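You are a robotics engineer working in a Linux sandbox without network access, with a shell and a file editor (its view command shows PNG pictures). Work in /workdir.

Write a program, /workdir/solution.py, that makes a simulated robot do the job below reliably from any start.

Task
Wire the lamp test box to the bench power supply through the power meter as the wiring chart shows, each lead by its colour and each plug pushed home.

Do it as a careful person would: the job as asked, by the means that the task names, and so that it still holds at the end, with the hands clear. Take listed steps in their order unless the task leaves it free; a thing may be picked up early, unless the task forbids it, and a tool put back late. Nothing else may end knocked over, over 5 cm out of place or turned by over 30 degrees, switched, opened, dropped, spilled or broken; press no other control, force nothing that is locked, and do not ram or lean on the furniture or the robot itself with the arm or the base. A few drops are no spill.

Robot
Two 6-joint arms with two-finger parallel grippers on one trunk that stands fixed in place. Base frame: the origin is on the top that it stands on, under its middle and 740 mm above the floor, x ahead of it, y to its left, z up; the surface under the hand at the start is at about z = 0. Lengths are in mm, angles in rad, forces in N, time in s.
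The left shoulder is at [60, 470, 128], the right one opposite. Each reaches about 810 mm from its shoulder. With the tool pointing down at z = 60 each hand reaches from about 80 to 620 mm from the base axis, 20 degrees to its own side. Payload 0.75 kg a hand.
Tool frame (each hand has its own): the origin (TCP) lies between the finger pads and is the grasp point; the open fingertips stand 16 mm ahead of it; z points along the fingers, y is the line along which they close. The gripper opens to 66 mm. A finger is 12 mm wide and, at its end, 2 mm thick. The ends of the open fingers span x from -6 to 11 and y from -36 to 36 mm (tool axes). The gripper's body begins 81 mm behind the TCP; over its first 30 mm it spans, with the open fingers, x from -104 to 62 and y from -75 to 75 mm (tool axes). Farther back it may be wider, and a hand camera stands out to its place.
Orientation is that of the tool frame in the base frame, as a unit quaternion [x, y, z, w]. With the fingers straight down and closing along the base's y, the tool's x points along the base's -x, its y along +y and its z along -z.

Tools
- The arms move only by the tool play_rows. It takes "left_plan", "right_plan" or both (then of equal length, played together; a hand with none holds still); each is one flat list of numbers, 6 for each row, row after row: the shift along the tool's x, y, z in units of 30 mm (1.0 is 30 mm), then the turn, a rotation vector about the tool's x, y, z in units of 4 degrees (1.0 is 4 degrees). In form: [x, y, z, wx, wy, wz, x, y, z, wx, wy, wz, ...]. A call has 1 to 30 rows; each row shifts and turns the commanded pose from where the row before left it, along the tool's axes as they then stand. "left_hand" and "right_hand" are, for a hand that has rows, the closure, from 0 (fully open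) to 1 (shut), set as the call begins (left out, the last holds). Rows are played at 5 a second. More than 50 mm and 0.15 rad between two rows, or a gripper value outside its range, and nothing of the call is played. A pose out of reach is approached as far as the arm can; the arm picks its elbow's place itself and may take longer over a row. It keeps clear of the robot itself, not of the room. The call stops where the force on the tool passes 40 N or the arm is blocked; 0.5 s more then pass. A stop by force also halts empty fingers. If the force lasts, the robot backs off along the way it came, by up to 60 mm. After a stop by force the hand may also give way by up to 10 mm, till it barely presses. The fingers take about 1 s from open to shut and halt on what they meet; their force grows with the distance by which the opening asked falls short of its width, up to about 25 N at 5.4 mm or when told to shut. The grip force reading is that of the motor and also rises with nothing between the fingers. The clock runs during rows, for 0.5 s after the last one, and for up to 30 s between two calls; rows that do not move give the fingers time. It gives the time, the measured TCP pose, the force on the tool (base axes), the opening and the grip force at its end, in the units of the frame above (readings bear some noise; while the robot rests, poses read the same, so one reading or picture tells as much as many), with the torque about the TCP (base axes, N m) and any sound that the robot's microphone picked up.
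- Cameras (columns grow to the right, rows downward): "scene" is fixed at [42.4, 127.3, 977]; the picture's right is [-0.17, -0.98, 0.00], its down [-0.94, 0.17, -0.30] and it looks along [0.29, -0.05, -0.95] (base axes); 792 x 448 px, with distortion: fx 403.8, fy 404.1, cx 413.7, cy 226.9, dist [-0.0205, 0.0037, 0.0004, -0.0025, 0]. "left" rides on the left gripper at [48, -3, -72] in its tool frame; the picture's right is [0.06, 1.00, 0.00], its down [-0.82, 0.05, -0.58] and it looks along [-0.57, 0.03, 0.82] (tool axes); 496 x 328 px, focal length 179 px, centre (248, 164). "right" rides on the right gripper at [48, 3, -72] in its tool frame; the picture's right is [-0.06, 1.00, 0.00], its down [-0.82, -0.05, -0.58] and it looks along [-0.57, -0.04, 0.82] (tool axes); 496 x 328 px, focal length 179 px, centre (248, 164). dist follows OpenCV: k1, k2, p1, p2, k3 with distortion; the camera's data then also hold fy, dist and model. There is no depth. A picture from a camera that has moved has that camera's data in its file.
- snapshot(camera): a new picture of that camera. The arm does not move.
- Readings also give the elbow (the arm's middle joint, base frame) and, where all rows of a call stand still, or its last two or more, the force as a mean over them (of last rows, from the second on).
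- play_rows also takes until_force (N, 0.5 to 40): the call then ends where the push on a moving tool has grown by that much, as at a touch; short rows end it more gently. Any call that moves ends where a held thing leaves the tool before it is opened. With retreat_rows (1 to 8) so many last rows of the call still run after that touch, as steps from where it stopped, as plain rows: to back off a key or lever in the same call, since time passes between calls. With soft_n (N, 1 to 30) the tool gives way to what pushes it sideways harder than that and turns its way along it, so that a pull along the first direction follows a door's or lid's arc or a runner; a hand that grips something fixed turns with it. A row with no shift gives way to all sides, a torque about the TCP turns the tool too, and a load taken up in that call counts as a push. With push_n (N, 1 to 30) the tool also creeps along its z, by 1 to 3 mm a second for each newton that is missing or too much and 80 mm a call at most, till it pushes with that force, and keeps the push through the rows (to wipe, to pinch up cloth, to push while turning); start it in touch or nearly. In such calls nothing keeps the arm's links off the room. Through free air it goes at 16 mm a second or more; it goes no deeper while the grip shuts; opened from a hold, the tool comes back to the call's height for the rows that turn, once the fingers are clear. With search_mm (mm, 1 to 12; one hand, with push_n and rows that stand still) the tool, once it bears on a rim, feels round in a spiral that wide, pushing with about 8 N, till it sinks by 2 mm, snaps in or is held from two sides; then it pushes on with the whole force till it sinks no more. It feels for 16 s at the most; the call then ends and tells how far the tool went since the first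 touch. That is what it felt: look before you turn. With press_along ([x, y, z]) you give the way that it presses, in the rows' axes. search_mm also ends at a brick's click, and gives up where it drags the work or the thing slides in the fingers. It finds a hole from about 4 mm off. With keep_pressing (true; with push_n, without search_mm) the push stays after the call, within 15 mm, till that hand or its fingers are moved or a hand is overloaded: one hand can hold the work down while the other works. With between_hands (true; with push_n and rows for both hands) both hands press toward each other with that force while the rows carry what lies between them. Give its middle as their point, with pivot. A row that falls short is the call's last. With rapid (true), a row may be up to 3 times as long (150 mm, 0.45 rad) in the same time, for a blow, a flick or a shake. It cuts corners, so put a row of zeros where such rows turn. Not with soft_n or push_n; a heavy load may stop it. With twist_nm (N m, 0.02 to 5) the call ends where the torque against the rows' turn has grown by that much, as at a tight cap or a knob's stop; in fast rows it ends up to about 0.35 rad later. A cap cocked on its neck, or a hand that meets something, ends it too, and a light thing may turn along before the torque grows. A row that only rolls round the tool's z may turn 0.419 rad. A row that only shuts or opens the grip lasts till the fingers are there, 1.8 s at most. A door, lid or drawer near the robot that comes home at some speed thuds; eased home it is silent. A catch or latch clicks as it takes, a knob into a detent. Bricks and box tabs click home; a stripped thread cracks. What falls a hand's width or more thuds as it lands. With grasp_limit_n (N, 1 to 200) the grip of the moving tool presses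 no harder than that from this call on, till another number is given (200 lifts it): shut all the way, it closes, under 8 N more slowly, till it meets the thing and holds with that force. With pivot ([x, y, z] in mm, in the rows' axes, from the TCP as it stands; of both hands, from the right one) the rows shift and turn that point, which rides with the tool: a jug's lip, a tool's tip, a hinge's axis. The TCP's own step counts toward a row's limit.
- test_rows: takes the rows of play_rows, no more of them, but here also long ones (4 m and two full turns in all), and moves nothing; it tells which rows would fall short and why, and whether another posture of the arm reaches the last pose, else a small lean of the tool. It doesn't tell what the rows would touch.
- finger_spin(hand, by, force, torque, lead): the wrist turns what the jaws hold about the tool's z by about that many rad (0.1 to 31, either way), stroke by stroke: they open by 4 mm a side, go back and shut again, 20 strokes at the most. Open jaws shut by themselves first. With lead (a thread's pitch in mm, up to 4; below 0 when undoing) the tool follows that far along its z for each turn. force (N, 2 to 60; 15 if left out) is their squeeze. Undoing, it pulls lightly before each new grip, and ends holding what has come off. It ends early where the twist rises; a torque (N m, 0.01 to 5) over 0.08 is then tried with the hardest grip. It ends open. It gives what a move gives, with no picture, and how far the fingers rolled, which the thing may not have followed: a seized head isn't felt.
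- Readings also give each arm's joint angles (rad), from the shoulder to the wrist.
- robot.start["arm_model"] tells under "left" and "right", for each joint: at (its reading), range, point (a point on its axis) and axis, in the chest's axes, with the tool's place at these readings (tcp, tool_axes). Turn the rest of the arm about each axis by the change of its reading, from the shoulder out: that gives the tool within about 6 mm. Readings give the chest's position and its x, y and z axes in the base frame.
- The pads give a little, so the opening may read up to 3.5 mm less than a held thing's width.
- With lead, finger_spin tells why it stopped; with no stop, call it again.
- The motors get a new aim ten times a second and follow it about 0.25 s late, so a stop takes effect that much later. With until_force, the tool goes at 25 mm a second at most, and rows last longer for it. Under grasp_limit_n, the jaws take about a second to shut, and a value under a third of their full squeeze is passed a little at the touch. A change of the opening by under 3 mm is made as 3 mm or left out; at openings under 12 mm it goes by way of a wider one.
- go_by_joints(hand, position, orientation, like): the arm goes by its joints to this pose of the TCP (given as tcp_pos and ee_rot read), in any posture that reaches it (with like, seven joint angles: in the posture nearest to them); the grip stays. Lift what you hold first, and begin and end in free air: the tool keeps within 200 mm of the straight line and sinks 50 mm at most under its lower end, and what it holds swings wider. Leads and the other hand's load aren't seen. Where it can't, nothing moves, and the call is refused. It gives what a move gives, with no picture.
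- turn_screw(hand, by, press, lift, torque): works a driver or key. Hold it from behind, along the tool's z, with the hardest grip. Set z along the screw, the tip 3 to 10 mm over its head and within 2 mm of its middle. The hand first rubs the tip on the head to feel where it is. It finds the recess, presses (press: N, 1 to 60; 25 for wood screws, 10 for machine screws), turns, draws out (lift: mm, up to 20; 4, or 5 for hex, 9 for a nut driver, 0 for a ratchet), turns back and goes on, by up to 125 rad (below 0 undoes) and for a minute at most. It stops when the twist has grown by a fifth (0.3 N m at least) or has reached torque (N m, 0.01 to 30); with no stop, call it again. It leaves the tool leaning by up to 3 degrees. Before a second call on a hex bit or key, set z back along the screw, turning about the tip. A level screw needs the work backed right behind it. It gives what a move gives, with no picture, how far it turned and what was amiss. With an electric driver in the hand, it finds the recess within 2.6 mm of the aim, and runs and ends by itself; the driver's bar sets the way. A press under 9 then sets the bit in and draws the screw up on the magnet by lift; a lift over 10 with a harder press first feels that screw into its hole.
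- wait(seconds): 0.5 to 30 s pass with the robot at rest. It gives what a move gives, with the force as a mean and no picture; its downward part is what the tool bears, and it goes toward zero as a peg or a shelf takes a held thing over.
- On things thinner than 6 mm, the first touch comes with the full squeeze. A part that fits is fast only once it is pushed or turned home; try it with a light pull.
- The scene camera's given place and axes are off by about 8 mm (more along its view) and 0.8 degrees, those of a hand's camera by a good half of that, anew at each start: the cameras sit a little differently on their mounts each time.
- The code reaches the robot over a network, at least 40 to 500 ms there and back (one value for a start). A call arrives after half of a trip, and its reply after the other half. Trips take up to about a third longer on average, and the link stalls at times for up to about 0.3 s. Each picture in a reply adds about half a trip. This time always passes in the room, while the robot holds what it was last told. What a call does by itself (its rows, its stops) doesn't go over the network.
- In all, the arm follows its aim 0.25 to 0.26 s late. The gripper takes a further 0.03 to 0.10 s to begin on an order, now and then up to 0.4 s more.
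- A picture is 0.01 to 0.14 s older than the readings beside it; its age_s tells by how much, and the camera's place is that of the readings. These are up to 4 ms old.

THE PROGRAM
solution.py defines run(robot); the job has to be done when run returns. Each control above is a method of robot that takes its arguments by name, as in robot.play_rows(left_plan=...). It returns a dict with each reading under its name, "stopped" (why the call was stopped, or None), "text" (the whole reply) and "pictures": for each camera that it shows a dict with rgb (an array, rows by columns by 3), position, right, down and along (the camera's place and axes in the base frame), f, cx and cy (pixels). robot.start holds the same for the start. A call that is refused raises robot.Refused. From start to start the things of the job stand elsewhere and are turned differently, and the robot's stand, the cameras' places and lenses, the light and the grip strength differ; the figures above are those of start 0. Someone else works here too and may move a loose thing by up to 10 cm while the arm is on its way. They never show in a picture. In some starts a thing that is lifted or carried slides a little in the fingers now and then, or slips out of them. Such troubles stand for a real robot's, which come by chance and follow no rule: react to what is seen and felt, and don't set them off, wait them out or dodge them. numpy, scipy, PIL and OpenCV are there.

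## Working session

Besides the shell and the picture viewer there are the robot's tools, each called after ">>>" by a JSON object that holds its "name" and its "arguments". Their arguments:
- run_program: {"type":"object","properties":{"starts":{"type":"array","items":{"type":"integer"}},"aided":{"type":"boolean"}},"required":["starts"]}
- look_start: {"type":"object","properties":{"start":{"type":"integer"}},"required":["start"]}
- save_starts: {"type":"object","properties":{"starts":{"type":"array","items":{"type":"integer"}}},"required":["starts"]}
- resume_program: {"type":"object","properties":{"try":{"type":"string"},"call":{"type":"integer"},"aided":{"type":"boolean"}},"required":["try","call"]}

Start 0 reads:
t: 0.0
left_tcp_pos: [337.8, 296.5, 255.4]
left_ee_rot: [0.001, 1.0, 0.005, -0.009]
left_force: [0.0, 0.4, -0.2]
left_moment: [0.0, -0.05, -0.01]
left_width: 65.9
left_gripper_force: 0.0
left_joint angles: [0.559, -0.089, 0.0, 1.583, 0.0, 1.669, 0.555]
left_elbow: [88.1, 453.2, 432.0]
right_tcp_pos: [346.0, -64.0, 253.7]
right_ee_rot: [-0.006, 1.0, -0.009, -0.007]
right_force: [0.5, 0.6, 0.7]
right_moment: [-0.01, 0.0, -0.02]
right_width: 65.9
right_gripper_force: 0.1
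right_joint angles: [0.956, 0.634, 0.0, 0.529, 0.002, 2.002, 0.944]
right_elbow: [190.1, -285.2, 334.9]
chest position: [-0.0, 0.1, 128.1]
chest axes: [[1.0, 0.0004, 0.0], [-0.0004, 1.0, 0.0], [0.0, 0.0, 1.0]]
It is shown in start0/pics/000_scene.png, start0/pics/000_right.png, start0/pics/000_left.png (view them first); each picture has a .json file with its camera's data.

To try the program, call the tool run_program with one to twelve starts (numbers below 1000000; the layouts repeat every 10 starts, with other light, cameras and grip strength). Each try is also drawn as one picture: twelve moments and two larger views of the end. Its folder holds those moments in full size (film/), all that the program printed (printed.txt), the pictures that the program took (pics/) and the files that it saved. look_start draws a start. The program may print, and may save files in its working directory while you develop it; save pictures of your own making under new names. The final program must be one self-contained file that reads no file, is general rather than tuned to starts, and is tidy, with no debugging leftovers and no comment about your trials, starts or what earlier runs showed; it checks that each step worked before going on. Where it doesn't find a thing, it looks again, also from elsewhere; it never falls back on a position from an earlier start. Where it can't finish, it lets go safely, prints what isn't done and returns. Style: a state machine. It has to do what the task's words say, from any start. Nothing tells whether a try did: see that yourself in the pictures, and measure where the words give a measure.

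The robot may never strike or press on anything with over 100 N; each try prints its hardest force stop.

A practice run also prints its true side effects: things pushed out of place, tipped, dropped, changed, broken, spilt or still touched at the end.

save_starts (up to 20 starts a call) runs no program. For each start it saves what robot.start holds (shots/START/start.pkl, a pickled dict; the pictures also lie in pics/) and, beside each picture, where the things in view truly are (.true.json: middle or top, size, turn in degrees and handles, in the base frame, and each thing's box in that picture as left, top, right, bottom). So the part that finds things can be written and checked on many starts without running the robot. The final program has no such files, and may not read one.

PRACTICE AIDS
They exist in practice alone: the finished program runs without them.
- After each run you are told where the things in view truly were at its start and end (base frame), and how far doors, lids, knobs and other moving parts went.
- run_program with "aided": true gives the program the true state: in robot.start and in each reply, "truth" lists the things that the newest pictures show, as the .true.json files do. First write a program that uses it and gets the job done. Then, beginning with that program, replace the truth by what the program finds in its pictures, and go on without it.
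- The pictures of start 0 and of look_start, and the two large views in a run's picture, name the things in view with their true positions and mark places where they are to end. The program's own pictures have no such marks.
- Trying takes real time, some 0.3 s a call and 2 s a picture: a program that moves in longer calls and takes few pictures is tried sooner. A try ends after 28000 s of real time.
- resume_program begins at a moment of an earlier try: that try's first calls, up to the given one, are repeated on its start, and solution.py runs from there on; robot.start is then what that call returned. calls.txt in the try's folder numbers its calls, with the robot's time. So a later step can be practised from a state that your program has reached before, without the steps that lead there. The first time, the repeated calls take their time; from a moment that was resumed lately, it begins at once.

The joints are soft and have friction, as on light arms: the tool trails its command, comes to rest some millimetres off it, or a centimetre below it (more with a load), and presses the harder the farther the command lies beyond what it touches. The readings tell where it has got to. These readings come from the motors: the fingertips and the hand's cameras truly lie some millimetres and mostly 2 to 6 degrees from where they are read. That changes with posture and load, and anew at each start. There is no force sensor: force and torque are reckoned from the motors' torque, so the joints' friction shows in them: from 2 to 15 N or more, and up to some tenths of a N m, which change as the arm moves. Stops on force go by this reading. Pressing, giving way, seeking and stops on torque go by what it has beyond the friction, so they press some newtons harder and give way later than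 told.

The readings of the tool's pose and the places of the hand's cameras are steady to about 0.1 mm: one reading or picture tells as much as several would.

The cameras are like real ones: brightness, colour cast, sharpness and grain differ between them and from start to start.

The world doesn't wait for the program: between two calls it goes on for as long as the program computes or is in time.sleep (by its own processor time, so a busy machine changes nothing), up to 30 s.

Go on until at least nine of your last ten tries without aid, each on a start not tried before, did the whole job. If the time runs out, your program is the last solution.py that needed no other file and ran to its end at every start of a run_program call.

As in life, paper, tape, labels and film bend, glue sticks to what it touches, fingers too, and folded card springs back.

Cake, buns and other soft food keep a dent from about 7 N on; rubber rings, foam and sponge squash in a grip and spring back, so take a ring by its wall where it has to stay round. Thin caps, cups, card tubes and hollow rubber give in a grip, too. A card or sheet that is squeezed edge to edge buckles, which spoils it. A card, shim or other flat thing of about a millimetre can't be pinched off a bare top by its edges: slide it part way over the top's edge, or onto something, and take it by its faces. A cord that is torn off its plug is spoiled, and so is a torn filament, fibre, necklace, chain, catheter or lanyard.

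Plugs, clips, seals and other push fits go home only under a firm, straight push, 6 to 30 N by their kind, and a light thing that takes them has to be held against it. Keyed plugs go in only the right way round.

```bash
cd /workdir; ls -laR . | head -50; cat start0/pics/*.json; nproc; free -g; python3 -c "import cv2, scipy, numpy; print(cv2.__version__, scipy.__version__, numpy.__version__)"; python3 --version; pip list 2>/dev/null
```

```text
.:
total 16
drwxr-xr-x  4 agent agent 4096 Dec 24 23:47 .
drwxr-xr-x 22 root  root  4096 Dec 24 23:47 ..
drwxr-xr-x  2 agent agent 4096 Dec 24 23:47 pics
drwxr-xr-x  3 agent agent 4096 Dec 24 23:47 start0

./pics:
total 8
drwxr-xr-x 2 agent agent 4096 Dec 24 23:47 .
drwxr-xr-x 4 agent agent 4096 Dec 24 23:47 ..

./start0:
total 12
drwxr-xr-x 3 agent agent 4096 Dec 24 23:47 .
drwxr-xr-x 4 agent agent 4096 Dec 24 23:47 ..
drwxr-xr-x 2 agent agent 4096 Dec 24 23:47 pics

./start0/pics:
total 956
drwxr-xr-x 2 agent agent   4096 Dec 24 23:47 .
drwxr-xr-x 3 agent agent   4096 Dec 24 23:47 ..
-rw-r--r-- 1 agent agent    194 Jan  1  1970 000_left.json
-rw-r--r-- 1 agent agent 243393 Jan  1  1970 000_left.png
-rw-r--r-- 1 agent agent    197 Jan  1  1970 000_right.json
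-rw-r--r-- 1 agent agent 208831 Jan  1  1970 000_right.png
-rw-r--r-- 1 agent agent    271 Jan  1  1970 000_scene.json
-rw-r--r-- 1 agent agent 501701 Jan  1  1970 000_scene.png
{"position": [290.4, 292.3, 327.8], "right": [-0.057, 0.9983, 0.0101], "down": [0.8264, 0.0414, 0.5616], "along": [0.5603, 0.0403, -0.8274], "f": 179.3, "cx": 248.0, "cy": 164.0, "age_s": 0.029}{"position": [299.0, -60.3, 324.9], "right": [0.0493, 0.9986, -0.0203], "down": [0.8244, -0.0292, 0.5653], "along": [0.5639, -0.0446, -0.8247], "f": 179.3, "cx": 248.0, "cy": 164.0, "age_s": 0.033}{"position": [42.4, 127.3, 977.0], "right": [-0.1733, -0.9849, 0.0], "down": [-0.94, 0.1654, -0.2985], "along": [0.294, -0.0517, -0.9544], "f": 403.8, "cx": 413.7, "cy": 226.9, "fy": 404.1, "dist": [-0.0205, 0.0037, 0.0004, -0.0025, 0], "model": "radial", "age_s": 0.062}2
               total        used        free      shared  buff/cache   available
Mem:               3           0           3           0           0           3
Swap:              0           0           0
4.12.0 1.16.1 2.3.5
Python 3.13.15
```

View /workdir/start0/pics/000_scene.png

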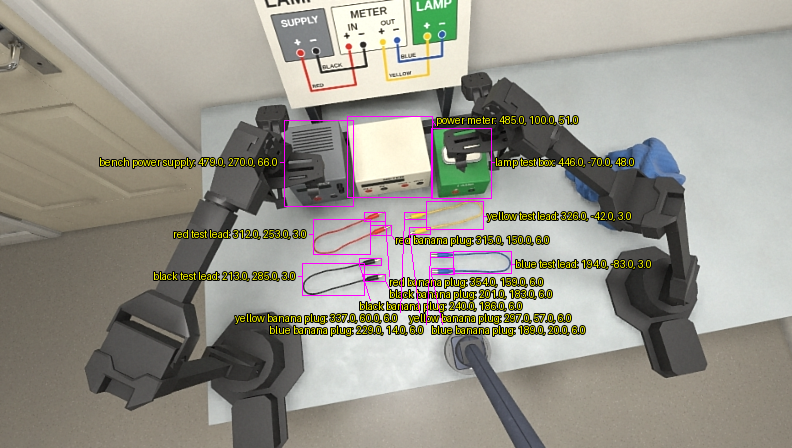

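View /workdir/start0/pics/000_right.png

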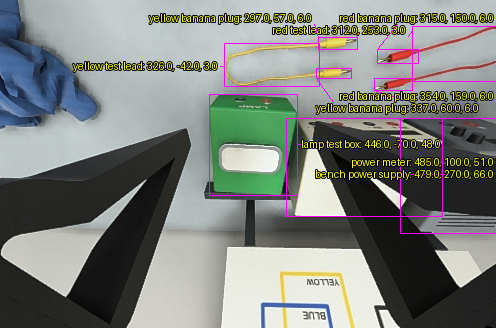

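View /workdir/start0/pics/000_left.png

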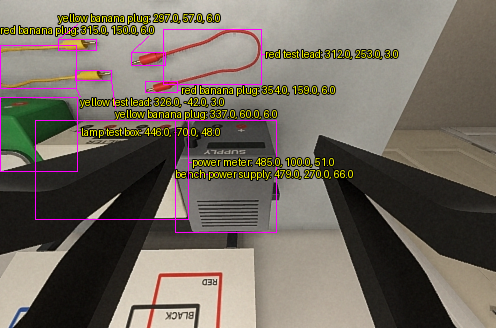

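>>> {"name": "save_starts", "arguments": {"starts": [0,1,2,3,4,5,6,7,8,9,10,11,12,13,14,15,16,17,18,19]}}

```text
shots/0: start.pkl, pics/000_scene.true.json, pics/000_right.true.json, pics/000_left.true.json
shots/1: start.pkl, pics/000_scene.true.json, pics/000_right.true.json, pics/000_left.true.json
shots/2: start.pkl, pics/000_scene.true.json, pics/000_right.true.json, pics/000_left.true.json
shots/3: start.pkl, pics/000_scene.true.json, pics/000_right.true.json, pics/000_left.true.json
shots/4: start.pkl, pics/000_scene.true.json, pics/000_right.true.json, pics/000_left.true.json
shots/5: start.pkl, pics/000_scene.true.json, pics/000_right.true.json, pics/000_left.true.json
shots/6: start.pkl, pics/000_scene.true.json, pics/000_right.true.json, pics/000_left.true.json
shots/7: start.pkl, pics/000_scene.true.json, pics/000_right.true.json, pics/000_left.true.json
shots/8: start.pkl, pics/000_scene.true.json, pics/000_right.true.json, pics/000_left.true.json
shots/9: start.pkl, pics/000_scene.true.json, pics/000_right.true.json, pics/000_left.true.json
shots/10: start.pkl, pics/000_scene.true.json, pics/000_right.true.json, pics/000_left.true.json
shots/11: start.pkl, pics/000_scene.true.json, pics/000_right.true.json, pics/000_left.true.json
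shots/12: start.pkl, pics/000_scene.true.json, pics/000_right.true.json, pics/000_left.true.json
shots/13: start.pkl, pics/000_scene.true.json, pics/000_right.true.json, pics/000_left.true.json
shots/14: start.pkl, pics/000_scene.true.json, pics/000_right.true.json, pics/000_left.true.json
shots/15: start.pkl, pics/000_scene.true.json, pics/000_right.true.json, pics/000_left.true.json
shots/16: start.pkl, pics/000_scene.true.json, pics/000_right.true.json, pics/000_left.true.json
shots/17: start.pkl, pics/000_scene.true.json, pics/000_right.true.json, pics/000_left.true.json
shots/18: start.pkl, pics/000_scene.true.json, pics/000_right.true.json, pics/000_left.true.json
shots/19: start.pkl, pics/000_scene.true.json, pics/000_right.true.json, pics/000_left.true.json
```

```bash
cd /workdir; ls -R shots/0; cat shots/0/pics/000_scene.true.json; echo; python3 -c "
import pickle
d=pickle.load(open('shots/0/start.pkl','rb'))
for k,v in d.items():
    if k=='pictures':
        for c,p in v.items():
            print(c,{a:(b if a!='rgb' else b.shape) for a,b in p.items()})
    else: print(k,v)
"
```

```text
shots/0:
pics
start.pkl

shots/0/pics:
000_left.json
000_left.png
000_left.true.json
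000_right.json
000_right.png
000_right.true.json
000_scene.json
000_scene.png
000_scene.true.json
{"time_s": 0.0, "things": [{"name": "red test lead", "centre": [312.0, 253.0, 3.0], "corners": [[285.0, 309.0, 2.0], [310.0, 174.0, 6.0], [348.0, 184.0, 6.0], [315.0, 315.0, 2.0]], "top_z": 6.0, "box": [313, 219, 370, 254]}, {"name": "red banana plug", "centre": [315.0, 150.0, 6.0], "size": [12.0, 12.0, 54.0], "yaw": 12.0, "tilt": 90, "foot_top_z": [0.0, 12.0], "box": [370, 225, 391, 235]}, {"name": "red banana plug", "centre": [354.0, 159.0, 6.0], "size": [12.0, 12.0, 54.0], "yaw": -165.0, "tilt": 90, "foot_top_z": [0.0, 12.0], "box": [364, 212, 385, 221]}, {"name": "black test lead", "centre": [213.0, 285.0, 3.0], "corners": [[191.0, 343.0, 2.0], [199.0, 208.0, 6.0], [239.0, 211.0, 6.0], [221.0, 346.0, 2.0]], "top_z": 6.0, "box": [302, 263, 364, 295]}, {"name": "black banana plug", "centre": [201.0, 183.0, 6.0], "size": [12.0, 12.0, 54.0], "yaw": -9.0, "tilt": 90, "foot_top_z": [0.0, 12.0], "box": [363, 274, 385, 281]}, {"name": "black banana plug", "centre": [240.0, 186.0, 6.0], "size": [12.0, 12.0, 54.0], "yaw": 2.0, "tilt": 90, "foot_top_z": [0.0, 12.0], "box": [359, 258, 381, 265]}, {"name": "yellow test lead", "centre": [326.0, -42.0, 3.0], "corners": [[299.0, 32.0, 6.0], [317.0, -106.0, 2.0], [349.0, -100.0, 2.0], [339.0, 36.0, 6.0]], "top_z": 6.0, "box": [426, 201, 483, 229]}, {"name": "yellow banana plug", "centre": [297.0, 57.0, 6.0], "size": [12.0, 12.0, 54.0], "yaw": 2.0, "tilt": 90, "foot_top_z": [0.0, 12.0], "box": [409, 227, 430, 234]}, {"name": "yellow banana plug", "centre": [337.0, 60.0, 6.0], "size": [12.0, 12.0, 54.0], "yaw": 4.0, "tilt": 90, "foot_top_z": [0.0, 12.0], "box": [404, 212, 426, 219]}, {"name": "blue test lead", "centre": [194.0, -83.0, 3.0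], "corners": [[169.0, -138.0, 2.0], [198.0, -144.0, 2.0], [225.0, -10.0, 6.0], [185.0, -4.0, 6.0]], "top_z": 6.0, "box": [453, 251, 511, 273]}, {"name": "blue banana plug", "centre": [189.0, 20.0, 6.0], "size": [12.0, 12.0, 54.0], "yaw": 177.0, "tilt": 90, "foot_top_z": [0.0, 12.0], "box": [431, 268, 454, 274]}, {"name": "blue banana plug", "centre": [229.0, 14.0, 6.0], "size": [12.0, 12.0, 54.0], "yaw": 179.0, "tilt": 90, "foot_top_z": [0.0, 12.0], "box": [430, 252, 453, 257]}, {"name": "lamp test box", "centre": [446.0, -70.0, 48.0], "size": [120.0, 150.0, 95.0], "yaw": -93.0, "tilt": 0, "foot_top_z": [0.0, 95.0], "box": [431, 128, 491, 198]}, {"name": "bench power supply", "centre": [479.0, 270.0, 66.0], "size": [130.0, 161.0, 132.0], "yaw": -90.0, "tilt": 0, "foot_top_z": [0.0, 132.0], "box": [284, 120, 353, 206]}, {"name": "power meter", "centre": [485.0, 100.0, 51.0], "size": [180.0, 150.0, 102.0], "yaw": -90.0, "tilt": 0, "foot_top_z": [0.0, 102.0], "box": [347, 116, 432, 197]}]}
stopped None
text t: 0.0
left_tcp_pos: [337.8, 296.5, 255.4]
left_ee_rot: [0.001, 1.0, 0.005, -0.009]
left_force: [0.0, 0.4, -0.2]
left_moment: [0.0, -0.05, -0.01]
left_width: 65.9
left_gripper_force: 0.0
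left_joint angles: [0.559, -0.089, 0.0, 1.583, 0.0, 1.669, 0.555]
left_elbow: [88.1, 453.2, 432.0]
right_tcp_pos: [346.0, -64.0, 253.7]
right_ee_rot: [-0.006, 1.0, -0.009, -0.007]
right_force: [0.5, 0.6, 0.7]
right_moment: [-0.01, 0.0, -0.02]
right_width: 65.9
right_gripper_force: 0.1
right_joint angles: [0.956, 0.634, 0.0, 0.529, 0.002, 2.002, 0.944]
right_elbow: [190.1, -285.2, 334.9]
chest position: [-0.0, 0.1, 128.1]
chest axes: [[1.0, 0.0004, 0.0], [-0.0004, 1.0, 0.0], [0.0, 0.0, 1.0]]
t 0.0
left_tcp_pos [337.8, 296.5, 255.4]
left_ee_rot [0.001, 1.0, 0.005, -0.009]
left_force [0.0, 0.4, -0.2]
left_moment [0.0, -0.05, -0.01]
left_width 65.9
left_gripper_force 0.0
left_joint angles [0.559, -0.089, 0.0, 1.583, 0.0, 1.669, 0.555]
left_elbow [88.1, 453.2, 432.0]
right_tcp_pos [346.0, -64.0, 253.7]
right_ee_rot [-0.006, 1.0, -0.009, -0.007]
right_force [0.5, 0.6, 0.7]
right_moment [-0.01, 0.0, -0.02]
right_width 65.9
right_gripper_force 0.1
right_joint angles [0.956, 0.634, 0.0, 0.529, 0.002, 2.002, 0.944]
right_elbow [190.1, -285.2, 334.9]
chest position [-0.0, 0.1, 128.1]
chest axes [[1.0, 0.0004, 0.0], [-0.0004, 1.0, 0.0], [0.0, 0.0, 1.0]]
scene {'position': array([ 42.4, 127.3, 977. ]), 'right': array([-0.1733, -0.9849,  0.    ]), 'down': array([-0.94  ,  0.1654, -0.2985]), 'along': array([ 0.294 , -0.0517, -0.9544]), 'f': 403.8, 'cx': 413.7, 'cy': 226.9, 'fy': 404.1, 'dist': array([-0.0205,  0.0037,  0.0004, -0.0025,  0.    ]), 'model': 'radial', 'age_s': 0.062, 'rgb': (448, 792, 3)}
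right {'position': array([299. , -60.3, 324.9]), 'right': array([ 0.0493,  0.9986, -0.0203]), 'down': array([ 0.8244, -0.0292,  0.5653]), 'along': array([ 0.5639, -0.0446, -0.8247]), 'f': 179.3, 'cx': 248.0, 'cy': 164.0, 'age_s': 0.033, 'rgb': (328, 496, 3)}
left {'position': array([290.4, 292.3, 327.8]), 'right': array([-0.057 ,  0.9983,  0.0101]), 'down': array([0.8264, 0.0414, 0.5616]), 'along': array([ 0.5603,  0.0403, -0.8274]), 'f': 179.3, 'cx': 248.0, 'cy': 164.0, 'age_s': 0.029, 'rgb': (328, 496, 3)}
arm_model {'left': {'at': [0.55816, -0.08866, 0.0, 1.58232, 0.0, 1.66888, 0.55536], 'range': [[-3.05433, 3.05433], [-1.81514, 1.22173], [0.0, 0.0], [0.03491, 3.10669], [-3.05433, 3.05433], [-1.8326, 2.19911], [-3.05433, 3.05433]], 'point': [[60.0, 470.0, -48.0], [60.0, 470.0, 0.0], [60.0, 470.0, 0.0], [87.8, 452.6, 304.1], [256.9, 347.0, 319.5], [341.5, 294.2, 327.2], [339.7, 295.4, 222.5]], 'axis': [[0.0, 0.0, -1.0], [0.5296, 0.8482, 0.0], [0.0, 0.0, 0.0], [0.5296, 0.8482, 0.0], [-0.8457, 0.528, -0.077], [0.5296, 0.8482, 0.0], [0.0177, -0.011, 0.9998]], 'slides': [False, False, False, False, False, False, False], 'tcp': [338.0, 296.4, 127.5], 'tool_axes': [[-0.9999, 0.0019, 0.017], [0.0021, 0.9999, 0.011], [-0.0169, 0.011, -0.9998]]}, 'right': {'at': [0.95679, 0.63373, 0.0, 0.52953, 0.00105, 2.00102, 0.9451], 'range': [[-3.05433, 3.05433], [-1.81514, 1.22173], [0.0, 0.0], [0.03491, 3.10669], [-3.05433, 3.05433], [-1.8326, 2.19911], [-3.05433, 3.05433]], 'point': [[60.0, -470.0, -48.0], [60.0, -470.0, 0.0], [60.0, -470.0, 0.0], [190.0, -285.6, 206.5], [295.8, -135.5, 285.8], [348.7, -60.4, 325.4], [347.2, -62.3, 220.7]], 'axis': [[0.0, 0.0, 1.0], [-0.8174, 0.5761, 0.0], [0.0, 0.0, 0.0], [-0.8174, 0.5761, 0.0], [0.5289, 0.7504, 0.3963], [-0.8176, 0.5758, 0.001], [-0.0139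, -0.018, -0.9997]], 'slides': [False, False, False, False, False, False, False], 'tcp': [346.0, -64.0, 125.7], 'tool_axes': [[-0.9998, -0.0113, 0.0133], [-0.0115, 0.9998, -0.0179], [-0.0131, -0.018, -0.9998]]}}
```

```bash
cd /workdir; mkdir -p tmp; python3 -c "
import cv2,numpy as np
ims=[cv2.imread(f'shots/{i}/pics/000_scene.png') for i in range(10)]
print([i.shape for i in ims])
ims=[cv2.resize(i,(792,448)) for i in ims]
cv2.imwrite('tmp/a.png',np.vstack([np.hstack(ims[i:i+2]) for i in range(0,6,2)]))
cv2.imwrite('tmp/b.png',np.vstack([np.hstack(ims[i:i+2]) for i in range(6,10,2)]))
"
```

```text
[(448, 792, 3), (448, 792, 3), (448, 792, 3), (448, 792, 3), (448, 792, 3), (448, 792, 3), (448, 792, 3), (448, 792, 3), (448, 792, 3), (448, 792, 3)]
```

View /workdir/tmp/a.png

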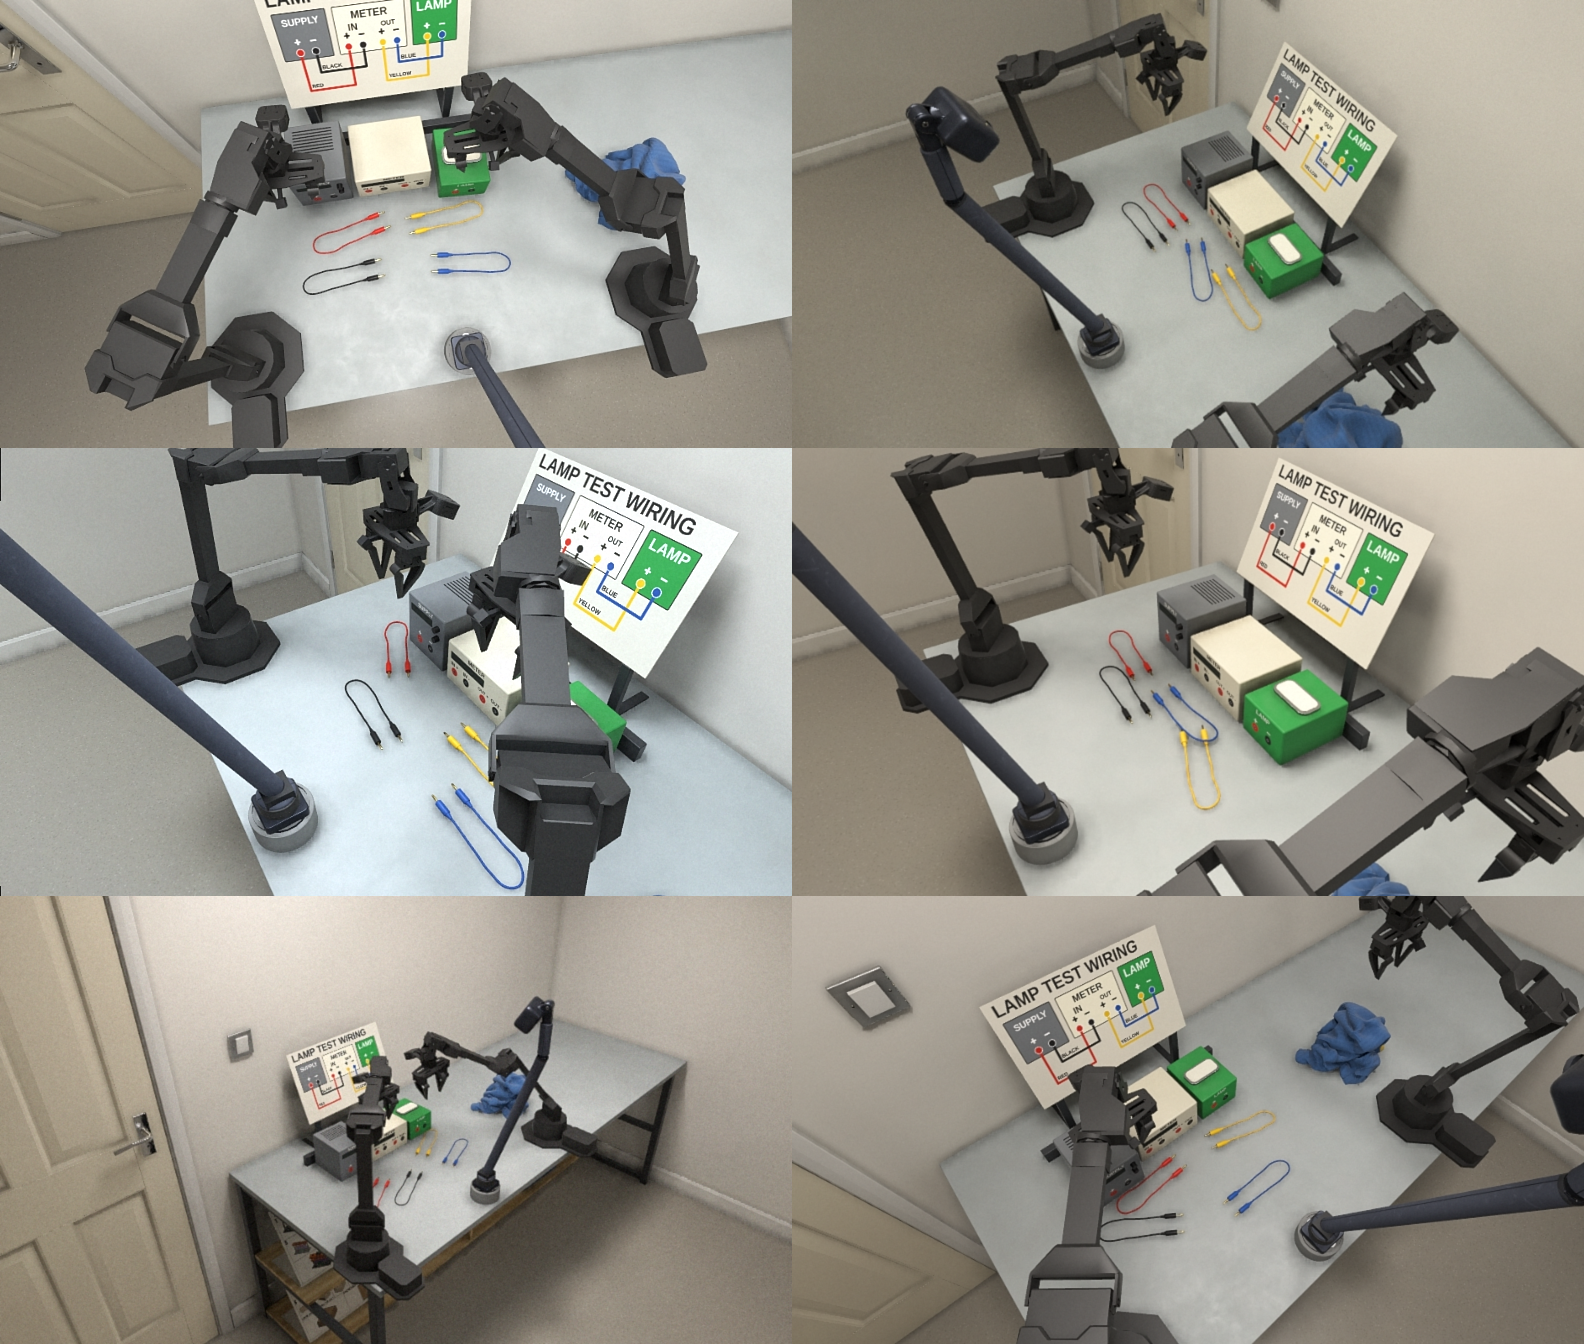

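View /workdir/tmp/b.png

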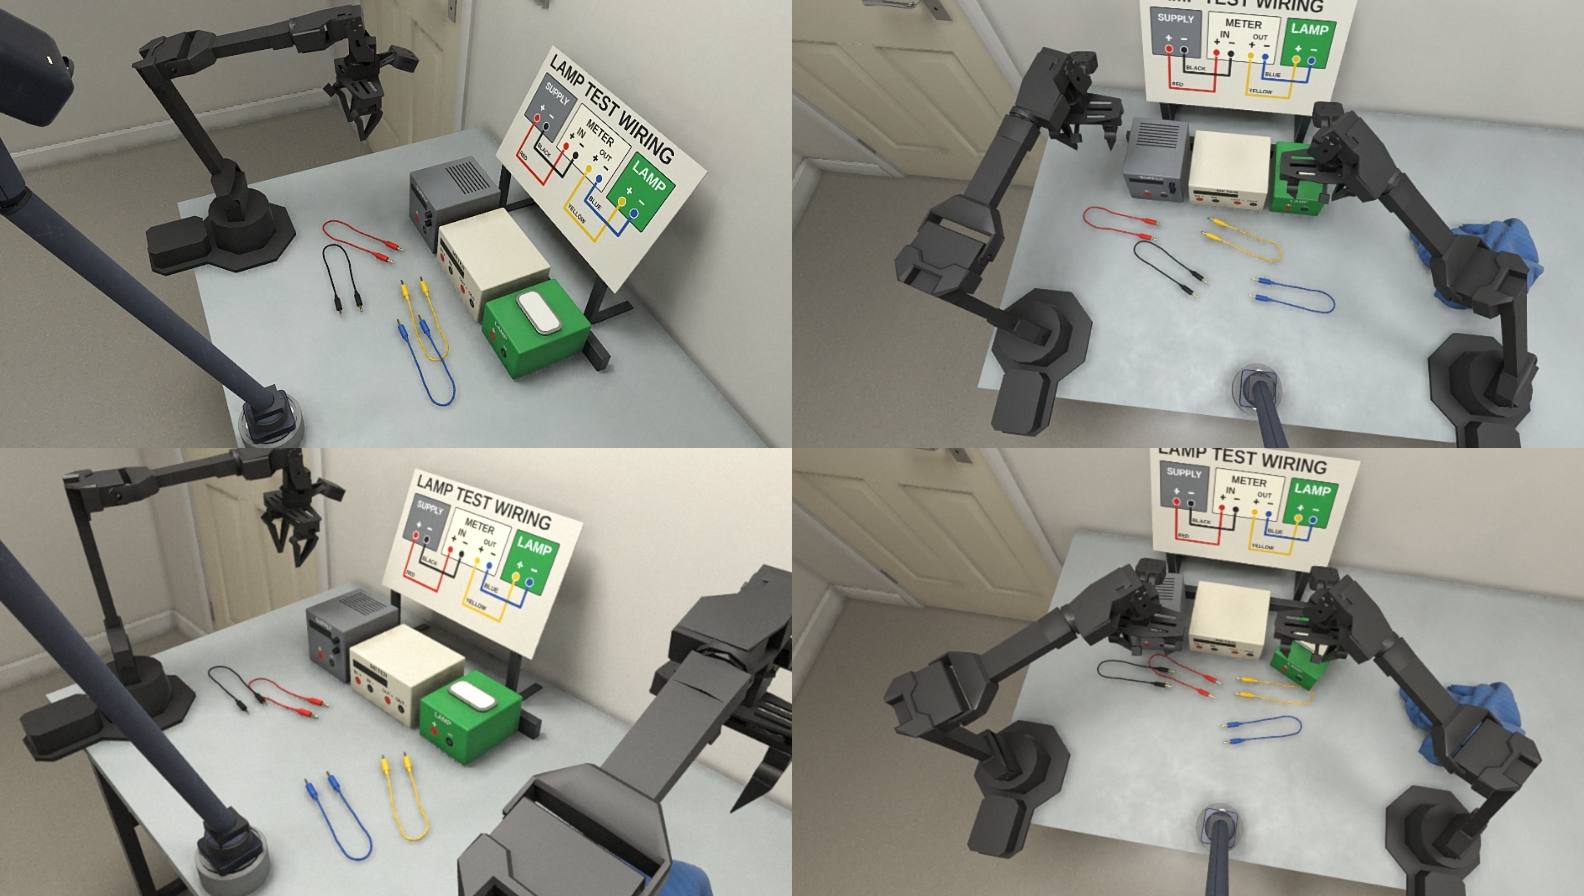

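```bash
cd /workdir; python3 -c "
import pickle,json
for i in range(20):
    d=pickle.load(open(f'shots/{i}/start.pkl','rb'))
    print('==',i,d['left_tcp_pos'],d['right_tcp_pos'],d['pictures']['scene']['position'],d['pictures']['scene']['f'],d['pictures']['left']['f'],d['pictures']['right']['f'],d['pictures']['left']['rgb'].shape, d['arm_model']['left']['point'][1],d['arm_model']['right']['point'][1],d['chest position'])
    if i>=12: continue
    th={}
    for c in ['scene','left','right']:
        for t in json.load(open(f'shots/{i}/pics/000_{c}.true.json'))['things']:
            th[(t['name'],tuple(t['centre']))]=t
    for k,t in sorted(th.items()):
        if 'test lead' in k[0]: continue
        print('   ',t['name'],t['centre'],t.get('size'),t.get('yaw'),t.get('tilt'))
"
```

```text
== 0 [337.8, 296.5, 255.4] [346.0, -64.0, 253.7] [ 42.4 127.3 977. ] 403.8 179.3 179.3 (328, 496, 3) [60.0, 470.0, 0.0] [60.0, -470.0, 0.0] [-0.0, 0.1, 128.1]
    bench power supply [479.0, 270.0, 66.0] [130.0, 161.0, 132.0] -90.0 0
    black banana plug [201.0, 183.0, 6.0] [12.0, 12.0, 54.0] -9.0 90
    black banana plug [240.0, 186.0, 6.0] [12.0, 12.0, 54.0] 2.0 90
    blue banana plug [189.0, 20.0, 6.0] [12.0, 12.0, 54.0] 177.0 90
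    blue banana plug [229.0, 14.0, 6.0] [12.0, 12.0, 54.0] 179.0 90
    lamp test box [446.0, -70.0, 48.0] [120.0, 150.0, 95.0] -93.0 0
    power meter [485.0, 100.0, 51.0] [180.0, 150.0, 102.0] -90.0 0
    red banana plug [315.0, 150.0, 6.0] [12.0, 12.0, 54.0] 12.0 90
    red banana plug [354.0, 159.0, 6.0] [12.0, 12.0, 54.0] -165.0 90
    yellow banana plug [297.0, 57.0, 6.0] [12.0, 12.0, 54.0] 2.0 90
    yellow banana plug [337.0, 60.0, 6.0] [12.0, 12.0, 54.0] 4.0 90
== 1 [351.3, 360.7, 318.1] [300.3, -469.8, 324.0] [-159.1 -718.4 1203.8] 604.3 179.3 179.3 (328, 496, 3) [60.0, 470.0, 0.0] [60.0, -470.0, 0.0] [0.0, 0.0, 128.1]
    bench power supply [479.0, 320.0, 66.0] [130.0, 161.0, 132.0] -90.0 0
    black banana plug [228.0, 217.0, 6.0] [12.0, 12.0, 54.0] -10.0 90
    black banana plug [268.0, 218.0, 6.0] [12.0, 12.0, 54.0] 0.0 90
    blue banana plug [308.0, 163.0, 6.0] [12.0, 12.0, 54.0] 165.0 90
    blue banana plug [345.0, 149.0, 6.0] [12.0, 12.0, 54.0] -84.0 90
    blue workshop t-shirt [328.0, -443.0, 44.0] None None None
    light switch rocker [734.0, 500.0, 453.0] None None None
    power meter [485.0, 150.0, 51.0] [180.0, 150.0, 102.0] -90.0 0
    red banana plug [310.0, 251.0, 6.0] [12.0, 12.0, 54.0] 3.0 90
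    red banana plug [350.0, 254.0, 6.0] [12.0, 12.0, 54.0] -175.0 90
    yellow banana plug [322.0, 44.0, 6.0] [12.0, 12.0, 54.0] -8.0 90
    yellow banana plug [362.0, 41.0, 6.0] [12.0, 12.0, 54.0] -6.0 90
== 2 [309.6, 170.5, 254.6] [341.3, -85.5, 253.5] [ -58.2 -476.5  723.9] 511.0 179.3 179.3 (328, 496, 3) [60.0, 470.0, 0.0] [60.0, -470.0, 0.0] [0.2, 0.2, 128.1]
    bench power supply [479.0, 220.0, 66.0] [130.0, 161.0, 132.0] -90.0 0
    black banana plug [204.0, 70.0, 6.0] [12.0, 12.0, 54.0] -19.0 90
    black banana plug [244.0, 66.0, 6.0] [12.0, 12.0, 54.0] -9.0 90
    blue banana plug [223.0, -111.0, 6.0] [12.0, 12.0, 54.0] -174.0 90
    blue banana plug [263.0, -111.0, 6.0] [12.0, 12.0, 54.0] -172.0 90
    lamp test box [476.0, -125.0, 48.0] [120.0, 150.0, 95.0] -93.0 0
    power meter [485.0, 50.0, 51.0] [180.0, 150.0, 102.0] -90.0 0
    red banana plug [320.0, 221.0, 6.0] [12.0, 12.0, 54.0] -30.0 90
    red banana plug [355.0, 202.0, 6.0] [12.0, 12.0, 54.0] 152.0 90
    yellow banana plug [319.0, -10.0, 6.0] [12.0, 12.0, 54.0] -1.0 90
    yellow banana plug [359.0, -8.0, 6.0] [12.0, 12.0, 54.0] 2.0 90
== 3 [294.6, 298.2, 280.1] [300.1, -469.7, 323.9] [ -86.6 -619.5  802. ] 604.3 179.3 179.3 (328, 496, 3) [60.0, 470.0, 0.0] [60.0, -470.0, 0.0] [0.1, 0.0, 128.0]
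    bench power supply [479.0, 320.0, 66.0] [130.0, 161.0, 132.0] -90.0 0
    black banana plug [235.0, 189.0, 6.0] [12.0, 12.0, 54.0] -14.0 90
    black banana plug [275.0, 186.0, 6.0] [12.0, 12.0, 54.0] -7.0 90
    blue banana plug [310.0, 204.0, 6.0] [12.0, 12.0, 54.0] -1.0 90
    blue banana plug [350.0, 204.0, 6.0] [12.0, 12.0, 54.0] 0.0 90
    blue workshop t-shirt [328.0, -443.0, 44.0] None None None
    lamp test box [485.0, -15.0, 48.0] [120.0, 150.0, 95.0] -90.0 0
    power meter [485.0, 150.0, 51.0] [180.0, 150.0, 102.0] -90.0 0
    red banana plug [299.0, 304.0, 6.0] [12.0, 12.0, 54.0] -8.0 90
    red banana plug [339.0, 299.0, 6.0] [12.0, 12.0, 54.0] 174.0 90
    yellow banana plug [299.0, 79.0, 6.0] [12.0, 12.0, 54.0] -24.0 90
    yellow banana plug [336.0, 63.0, 6.0] [12.0, 12.0, 54.0] -24.0 90
== 4 [304.3, 180.3, 254.8] [284.5, -40.8, 276.4] [-953.5 1308.8 1298.8] 604.3 179.3 179.3 (328, 496, 3) [60.0, 470.0, 0.0] [60.0, -470.0, 0.0] [-0.1, -0.1, 128.1]
    bench power supply [468.0, 227.0, 66.0] [130.0, 161.0, 132.0] -91.0 0
    black banana plug [228.0, 78.0, 6.0] [12.0, 12.0, 54.0] 13.0 90
    black banana plug [264.0, 96.0, 6.0] [12.0, 12.0, 54.0] 23.0 90
    blue banana plug [189.0, -64.0, 6.0] [12.0, 12.0, 54.0] -152.0 90
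    blue banana plug [226.0, -48.0, 6.0] [12.0, 12.0, 54.0] -149.0 90
    lamp test box [485.0, -115.0, 48.0] [120.0, 150.0, 95.0] -90.0 1
    power meter [485.0, 50.0, 51.0] [180.0, 150.0, 102.0] -90.0 0
    red banana plug [279.0, 188.0, 6.0] [12.0, 12.0, 54.0] 28.0 90
    red banana plug [314.0, 207.0, 6.0] [12.0, 12.0, 54.0] -150.0 90
    yellow banana plug [302.0, -40.0, 6.0] [12.0, 12.0, 54.0] 29.0 90
    yellow banana plug [336.0, -20.0, 6.0] [12.0, 12.0, 54.0] 30.0 90
== 5 [335.8, 249.5, 255.1] [300.2, -469.9, 323.9] [-53.4 365.8 921.7] 412.9 179.3 179.3 (328, 496, 3) [60.0, 470.0, 0.0] [60.0, -470.0, 0.0] [-0.1, 0.1, 128.0]
    bench power supply [442.0, 273.0, 66.0] [130.0, 161.0, 132.0] -90.0 0
    black banana plug [220.0, 240.0, 6.0] [12.0, 12.0, 54.0] -47.0 90
    black banana plug [253.0, 218.0, 6.0] [12.0, 12.0, 54.0] -37.0 90
    blue banana plug [158.0, 81.0, 6.0] [12.0, 12.0, 54.0] -175.0 90
    blue banana plug [198.0, 81.0, 6.0] [12.0, 12.0, 54.0] -172.0 90
    blue workshop t-shirt [328.0, -493.0, 44.0] None None None
    lamp test box [485.0, -65.0, 48.0] [120.0, 150.0, 95.0] -90.0 0
    power meter [485.0, 100.0, 51.0] [180.0, 150.0, 102.0] -90.0 0
    red banana plug [331.0, 137.0, 6.0] [12.0, 12.0, 54.0] 2.0 90
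    red banana plug [371.0, 139.0, 6.0] [12.0, 12.0, 54.0] -175.0 90
    yellow banana plug [323.0, 8.0, 6.0] [12.0, 12.0, 54.0] -18.0 90
    yellow banana plug [362.0, -2.0, 6.0] [12.0, 12.0, 54.0] -16.0 90
== 6 [301.5, 382.1, 285.4] [300.7, -469.9, 324.1] [  -4.6 -517.3  937.7] 604.3 179.3 179.3 (328, 496, 3) [60.0, 470.0, 0.0] [60.0, -470.0, 0.0] [0.0, 0.1, 128.1]
    bench power supply [479.0, 320.0, 66.0] [130.0, 161.0, 132.0] -90.0 0
    black banana plug [182.0, 203.0, 6.0] [12.0, 12.0, 54.0] -21.0 90
    black banana plug [221.0, 198.0, 6.0] [12.0, 12.0, 54.0] -10.0 90
    blue banana plug [273.0, 101.0, 6.0] [12.0, 12.0, 54.0] 178.0 90
    blue banana plug [315.0, 94.0, 6.0] [12.0, 12.0, 54.0] 167.0 89
    blue workshop t-shirt [328.0, -443.0, 44.0] None None None
    power meter [485.0, 150.0, 51.0] [180.0, 150.0, 102.0] -90.0 0
    red banana plug [309.0, 285.0, 6.0] [12.0, 12.0, 54.0] 35.0 90
    red banana plug [342.0, 309.0, 6.0] [12.0, 12.0, 54.0] -143.0 90
    yellow banana plug [316.0, 188.0, 6.0] [12.0, 12.0, 54.0] -20.0 90
    yellow banana plug [355.0, 182.0, 6.0] [12.0, 12.0, 54.0] -10.0 90
== 7 [406.4, 368.4, 255.2] [346.2, -63.0, 252.9] [-23.5 101.3 969.3] 430.2 179.3 179.3 (328, 496, 3) [60.0, 470.0, 0.0] [60.0, -470.0, 0.0] [0.0, -0.1, 127.8]
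    bench power supply [479.0, 270.0, 66.0] [130.0, 161.0, 132.0] -90.0 0
    black banana plug [194.0, 165.0, 6.0] [12.0, 12.0, 54.0] -39.0 90
    black banana plug [228.0, 145.0, 6.0] [12.0, 12.0, 54.0] -32.0 90
    blue banana plug [195.0, 3.0, 6.0] [12.0, 12.0, 54.0] 179.0 90
    blue banana plug [235.0, -1.0, 6.0] [12.0, 12.0, 54.0] -178.0 90
    lamp test box [485.0, -65.0, 48.0] [120.0, 150.0, 95.0] -90.0 0
    power meter [485.0, 100.0, 51.0] [180.0, 150.0, 102.0] -90.0 0
    red banana plug [312.0, 280.0, 6.0] [12.0, 12.0, 54.0] -9.0 90
    red banana plug [351.0, 274.0, 6.0] [12.0, 12.0, 54.0] 173.0 90
    yellow banana plug [331.0, 129.0, 6.0] [12.0, 12.0, 54.0] -21.0 90
    yellow banana plug [369.0, 116.0, 6.0] [12.0, 12.0, 54.0] -19.0 90
== 8 [394.7, 393.9, 255.2] [300.3, -470.6, 324.3] [-225.9 -580.4  747.3] 604.3 179.3 179.3 (328, 496, 3) [60.0, 470.0, 0.0] [60.0, -470.0, 0.0] [-0.0, -0.0, 128.0]
    bench power supply [479.0, 320.0, 66.0] [130.0, 161.0, 132.0] -90.0 0
    black banana plug [210.0, 330.0, 6.0] [12.0, 12.0, 54.0] -17.0 90
    black banana plug [250.0, 327.0, 6.0] [12.0, 12.0, 54.0] -5.0 90
    blue banana plug [175.0, 55.0, 6.0] [12.0, 12.0, 54.0] 171.0 90
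    blue banana plug [214.0, 45.0, 6.0] [12.0, 12.0, 54.0] 173.0 90
    blue workshop t-shirt [328.0, -443.0, 44.0] None None None
    power meter [485.0, 150.0, 51.0] [180.0, 150.0, 102.0] -90.0 0
    red banana plug [290.0, 227.0, 6.0] [12.0, 12.0, 54.0] 20.0 90
    red banana plug [328.0, 242.0, 6.0] [12.0, 12.0, 54.0] -158.0 90
    yellow banana plug [306.0, 15.0, 6.0] [12.0, 12.0, 54.0] -36.0 90
    yellow banana plug [340.0, -6.0, 6.0] [12.0, 12.0, 54.0] -33.0 90
== 9 [299.6, 189.8, 255.5] [335.1, -108.5, 253.5] [  1.6  27.3 970.2] 414.0 179.3 179.3 (328, 496, 3) [60.0, 470.0, 0.0] [60.0, -470.0, 0.0] [-0.1, 0.0, 128.0]
    bench power supply [466.0, 231.0, 66.0] [130.0, 161.0, 132.0] -84.0 0
    black banana plug [307.0, 192.0, 6.0] [12.0, 12.0, 54.0] -11.0 90
    black banana plug [346.0, 191.0, 6.0] [12.0, 12.0, 54.0] -4.0 90
    blue banana plug [196.0, -6.0, 6.0] [12.0, 12.0, 54.0] -157.0 90
    blue banana plug [234.0, 6.0, 6.0] [12.0, 12.0, 54.0] -155.0 90
    lamp test box [443.0, -154.0, 48.0] [120.0, 150.0, 95.0] -117.0 1
    power meter [485.0, 50.0, 51.0] [180.0, 150.0, 102.0] -90.0 0
    red banana plug [302.0, 81.0, 6.0] [12.0, 12.0, 54.0] -18.0 90
    red banana plug [341.0, 70.0, 6.0] [12.0, 12.0, 54.0] 165.0 90
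    yellow banana plug [315.0, -14.0, 6.0] [12.0, 12.0, 54.0] 0.0 90
    yellow banana plug [355.0, -14.0, 6.0] [12.0, 12.0, 54.0] 0.0 90
== 10 [323.7, 265.5, 275.4] [300.3, -469.8, 324.6] [-139.  -522.4  887.7] 604.3 179.3 179.3 (328, 496, 3) [60.0, 470.0, 0.0] [60.0, -470.0, 0.0] [0.1, 0.1, 128.0]
    bench power supply [479.0, 270.0, 66.0] [130.0, 161.0, 132.0] -90.0 0
    black banana plug [201.0, 183.0, 6.0] [12.0, 12.0, 54.0] -9.0 90
    black banana plug [240.0, 186.0, 6.0] [12.0, 12.0, 54.0] 2.0 90
    blue banana plug [189.0, 20.0, 6.0] [12.0, 12.0, 54.0] 177.0 90
    blue banana plug [229.0, 14.0, 6.0] [12.0, 12.0, 54.0] 179.0 90
    blue workshop t-shirt [328.0, -493.0, 44.0] None None None
    lamp test box [446.0, -70.0, 48.0] [120.0, 150.0, 95.0] -93.0 0
    power meter [485.0, 100.0, 51.0] [180.0, 150.0, 102.0] -90.0 0
    red banana plug [315.0, 150.0, 6.0] [12.0, 12.0, 54.0] 12.0 90
    red banana plug [354.0, 159.0, 6.0] [12.0, 12.0, 54.0] -165.0 90
    yellow banana plug [297.0, 57.0, 6.0] [12.0, 12.0, 54.0] 2.0 90
    yellow banana plug [337.0, 60.0, 6.0] [12.0, 12.0, 54.0] 4.0 90
== 11 [375.2, 397.5, 256.2] [300.4, -470.0, 324.1] [-197.8 -584.2  757.2] 604.3 179.3 179.3 (328, 496, 3) [60.0, 470.0, 0.0] [60.0, -470.0, 0.0] [-0.2, -0.2, 128.0]
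    bench power supply [479.0, 320.0, 66.0] [130.0, 161.0, 132.0] -90.0 0
    black banana plug [228.0, 217.0, 6.0] [12.0, 12.0, 54.0] -10.0 90
    black banana plug [268.0, 218.0, 6.0] [12.0, 12.0, 54.0] 0.0 90
    blue banana plug [308.0, 163.0, 6.0] [12.0, 12.0, 54.0] 165.0 90
    blue banana plug [345.0, 149.0, 6.0] [12.0, 12.0, 54.0] -84.0 90
    blue workshop t-shirt [328.0, -443.0, 44.0] None None None
    light switch rocker [734.0, 500.0, 453.0] None None None
    power meter [485.0, 150.0, 51.0] [180.0, 150.0, 102.0] -90.0 0
    red banana plug [310.0, 251.0, 6.0] [12.0, 12.0, 54.0] 3.0 90
    red banana plug [350.0, 254.0, 6.0] [12.0, 12.0, 54.0] -175.0 90
    yellow banana plug [322.0, 44.0, 6.0] [12.0, 12.0, 54.0] -8.0 90
    yellow banana plug [362.0, 41.0, 6.0] [12.0, 12.0, 54.0] -6.0 90
== 12 [311.5, 167.7, 288.7] [331.8, -117.6, 253.6] [ -88.6  -89.  1295.9] 574.4 179.3 179.3 (328, 496, 3) [60.0, 470.0, 0.0] [60.0, -470.0, 0.0] [0.1, -0.1, 128.2]
== 13 [255.6, 332.4, 349.6] [300.3, -469.7, 323.9] [-173.7 -468.5  867.8] 604.3 179.3 179.3 (328, 496, 3) [60.0, 470.0, 0.0] [60.0, -470.0, 0.0] [-0.1, -0.0, 128.0]
== 14 [305.9, 177.8, 255.0] [333.6, -113.1, 253.4] [  0.   30.4 968.6] 415.1 179.3 179.3 (328, 496, 3) [60.0, 470.0, 0.0] [60.0, -470.0, 0.0] [-0.0, 0.0, 127.9]
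== 15 [315.7, 274.1, 255.5] [300.2, -469.9, 323.9] [-150.1 -640.9  772.1] 604.3 179.3 179.3 (328, 496, 3) [60.0, 470.0, 0.0] [60.0, -470.0, 0.0] [0.1, 0.1, 127.9]
== 16 [298.0, 295.1, 301.0] [300.6, -469.6, 324.1] [ -67.  -634.8  816.3] 599.5 179.3 179.3 (328, 496, 3) [60.0, 470.0, 0.0] [60.0, -470.0, 0.0] [0.0, 0.1, 127.8]
== 17 [299.8, 292.6, 348.3] [285.5, -31.8, 253.2] [ -91.4 -234.7  837.2] 472.8 179.3 179.3 (328, 496, 3) [60.0, 470.0, 0.0] [60.0, -470.0, 0.0] [0.0, 0.1, 127.9]
== 18 [310.1, 417.9, 285.3] [300.5, -470.7, 324.2] [  -7.  -622.2  855.2] 526.4 179.3 179.3 (328, 496, 3) [60.0, 470.0, 0.0] [60.0, -470.0, 0.0] [-0.1, -0.0, 127.9]
== 19 [312.9, 165.3, 255.0] [333.3, -112.9, 253.8] [  32.1 -699.   321.9] 604.3 179.3 179.3 (328, 496, 3) [60.0, 470.0, 0.0] [60.0, -470.0, 0.0] [0.0, 0.0, 128.1]
```

```bash
cd /workdir; python3 -c "
import cv2,numpy as np
ims=[cv2.imread(f'shots/{i}/pics/000_{c}.png') for i in range(6) for c in ['left','right']]
print([i.shape for i in ims])
ims=[cv2.resize(i,(496,328)) for i in ims]
cv2.imwrite('tmp/a.png',np.vstack([np.hstack(ims[i:i+4]) for i in range(0,12,4)]))
"
```

```text
[(328, 496, 3), (328, 496, 3), (328, 496, 3), (328, 496, 3), (328, 496, 3), (328, 496, 3), (328, 496, 3), (328, 496, 3), (328, 496, 3), (328, 496, 3), (328, 496, 3), (328, 496, 3)]
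```

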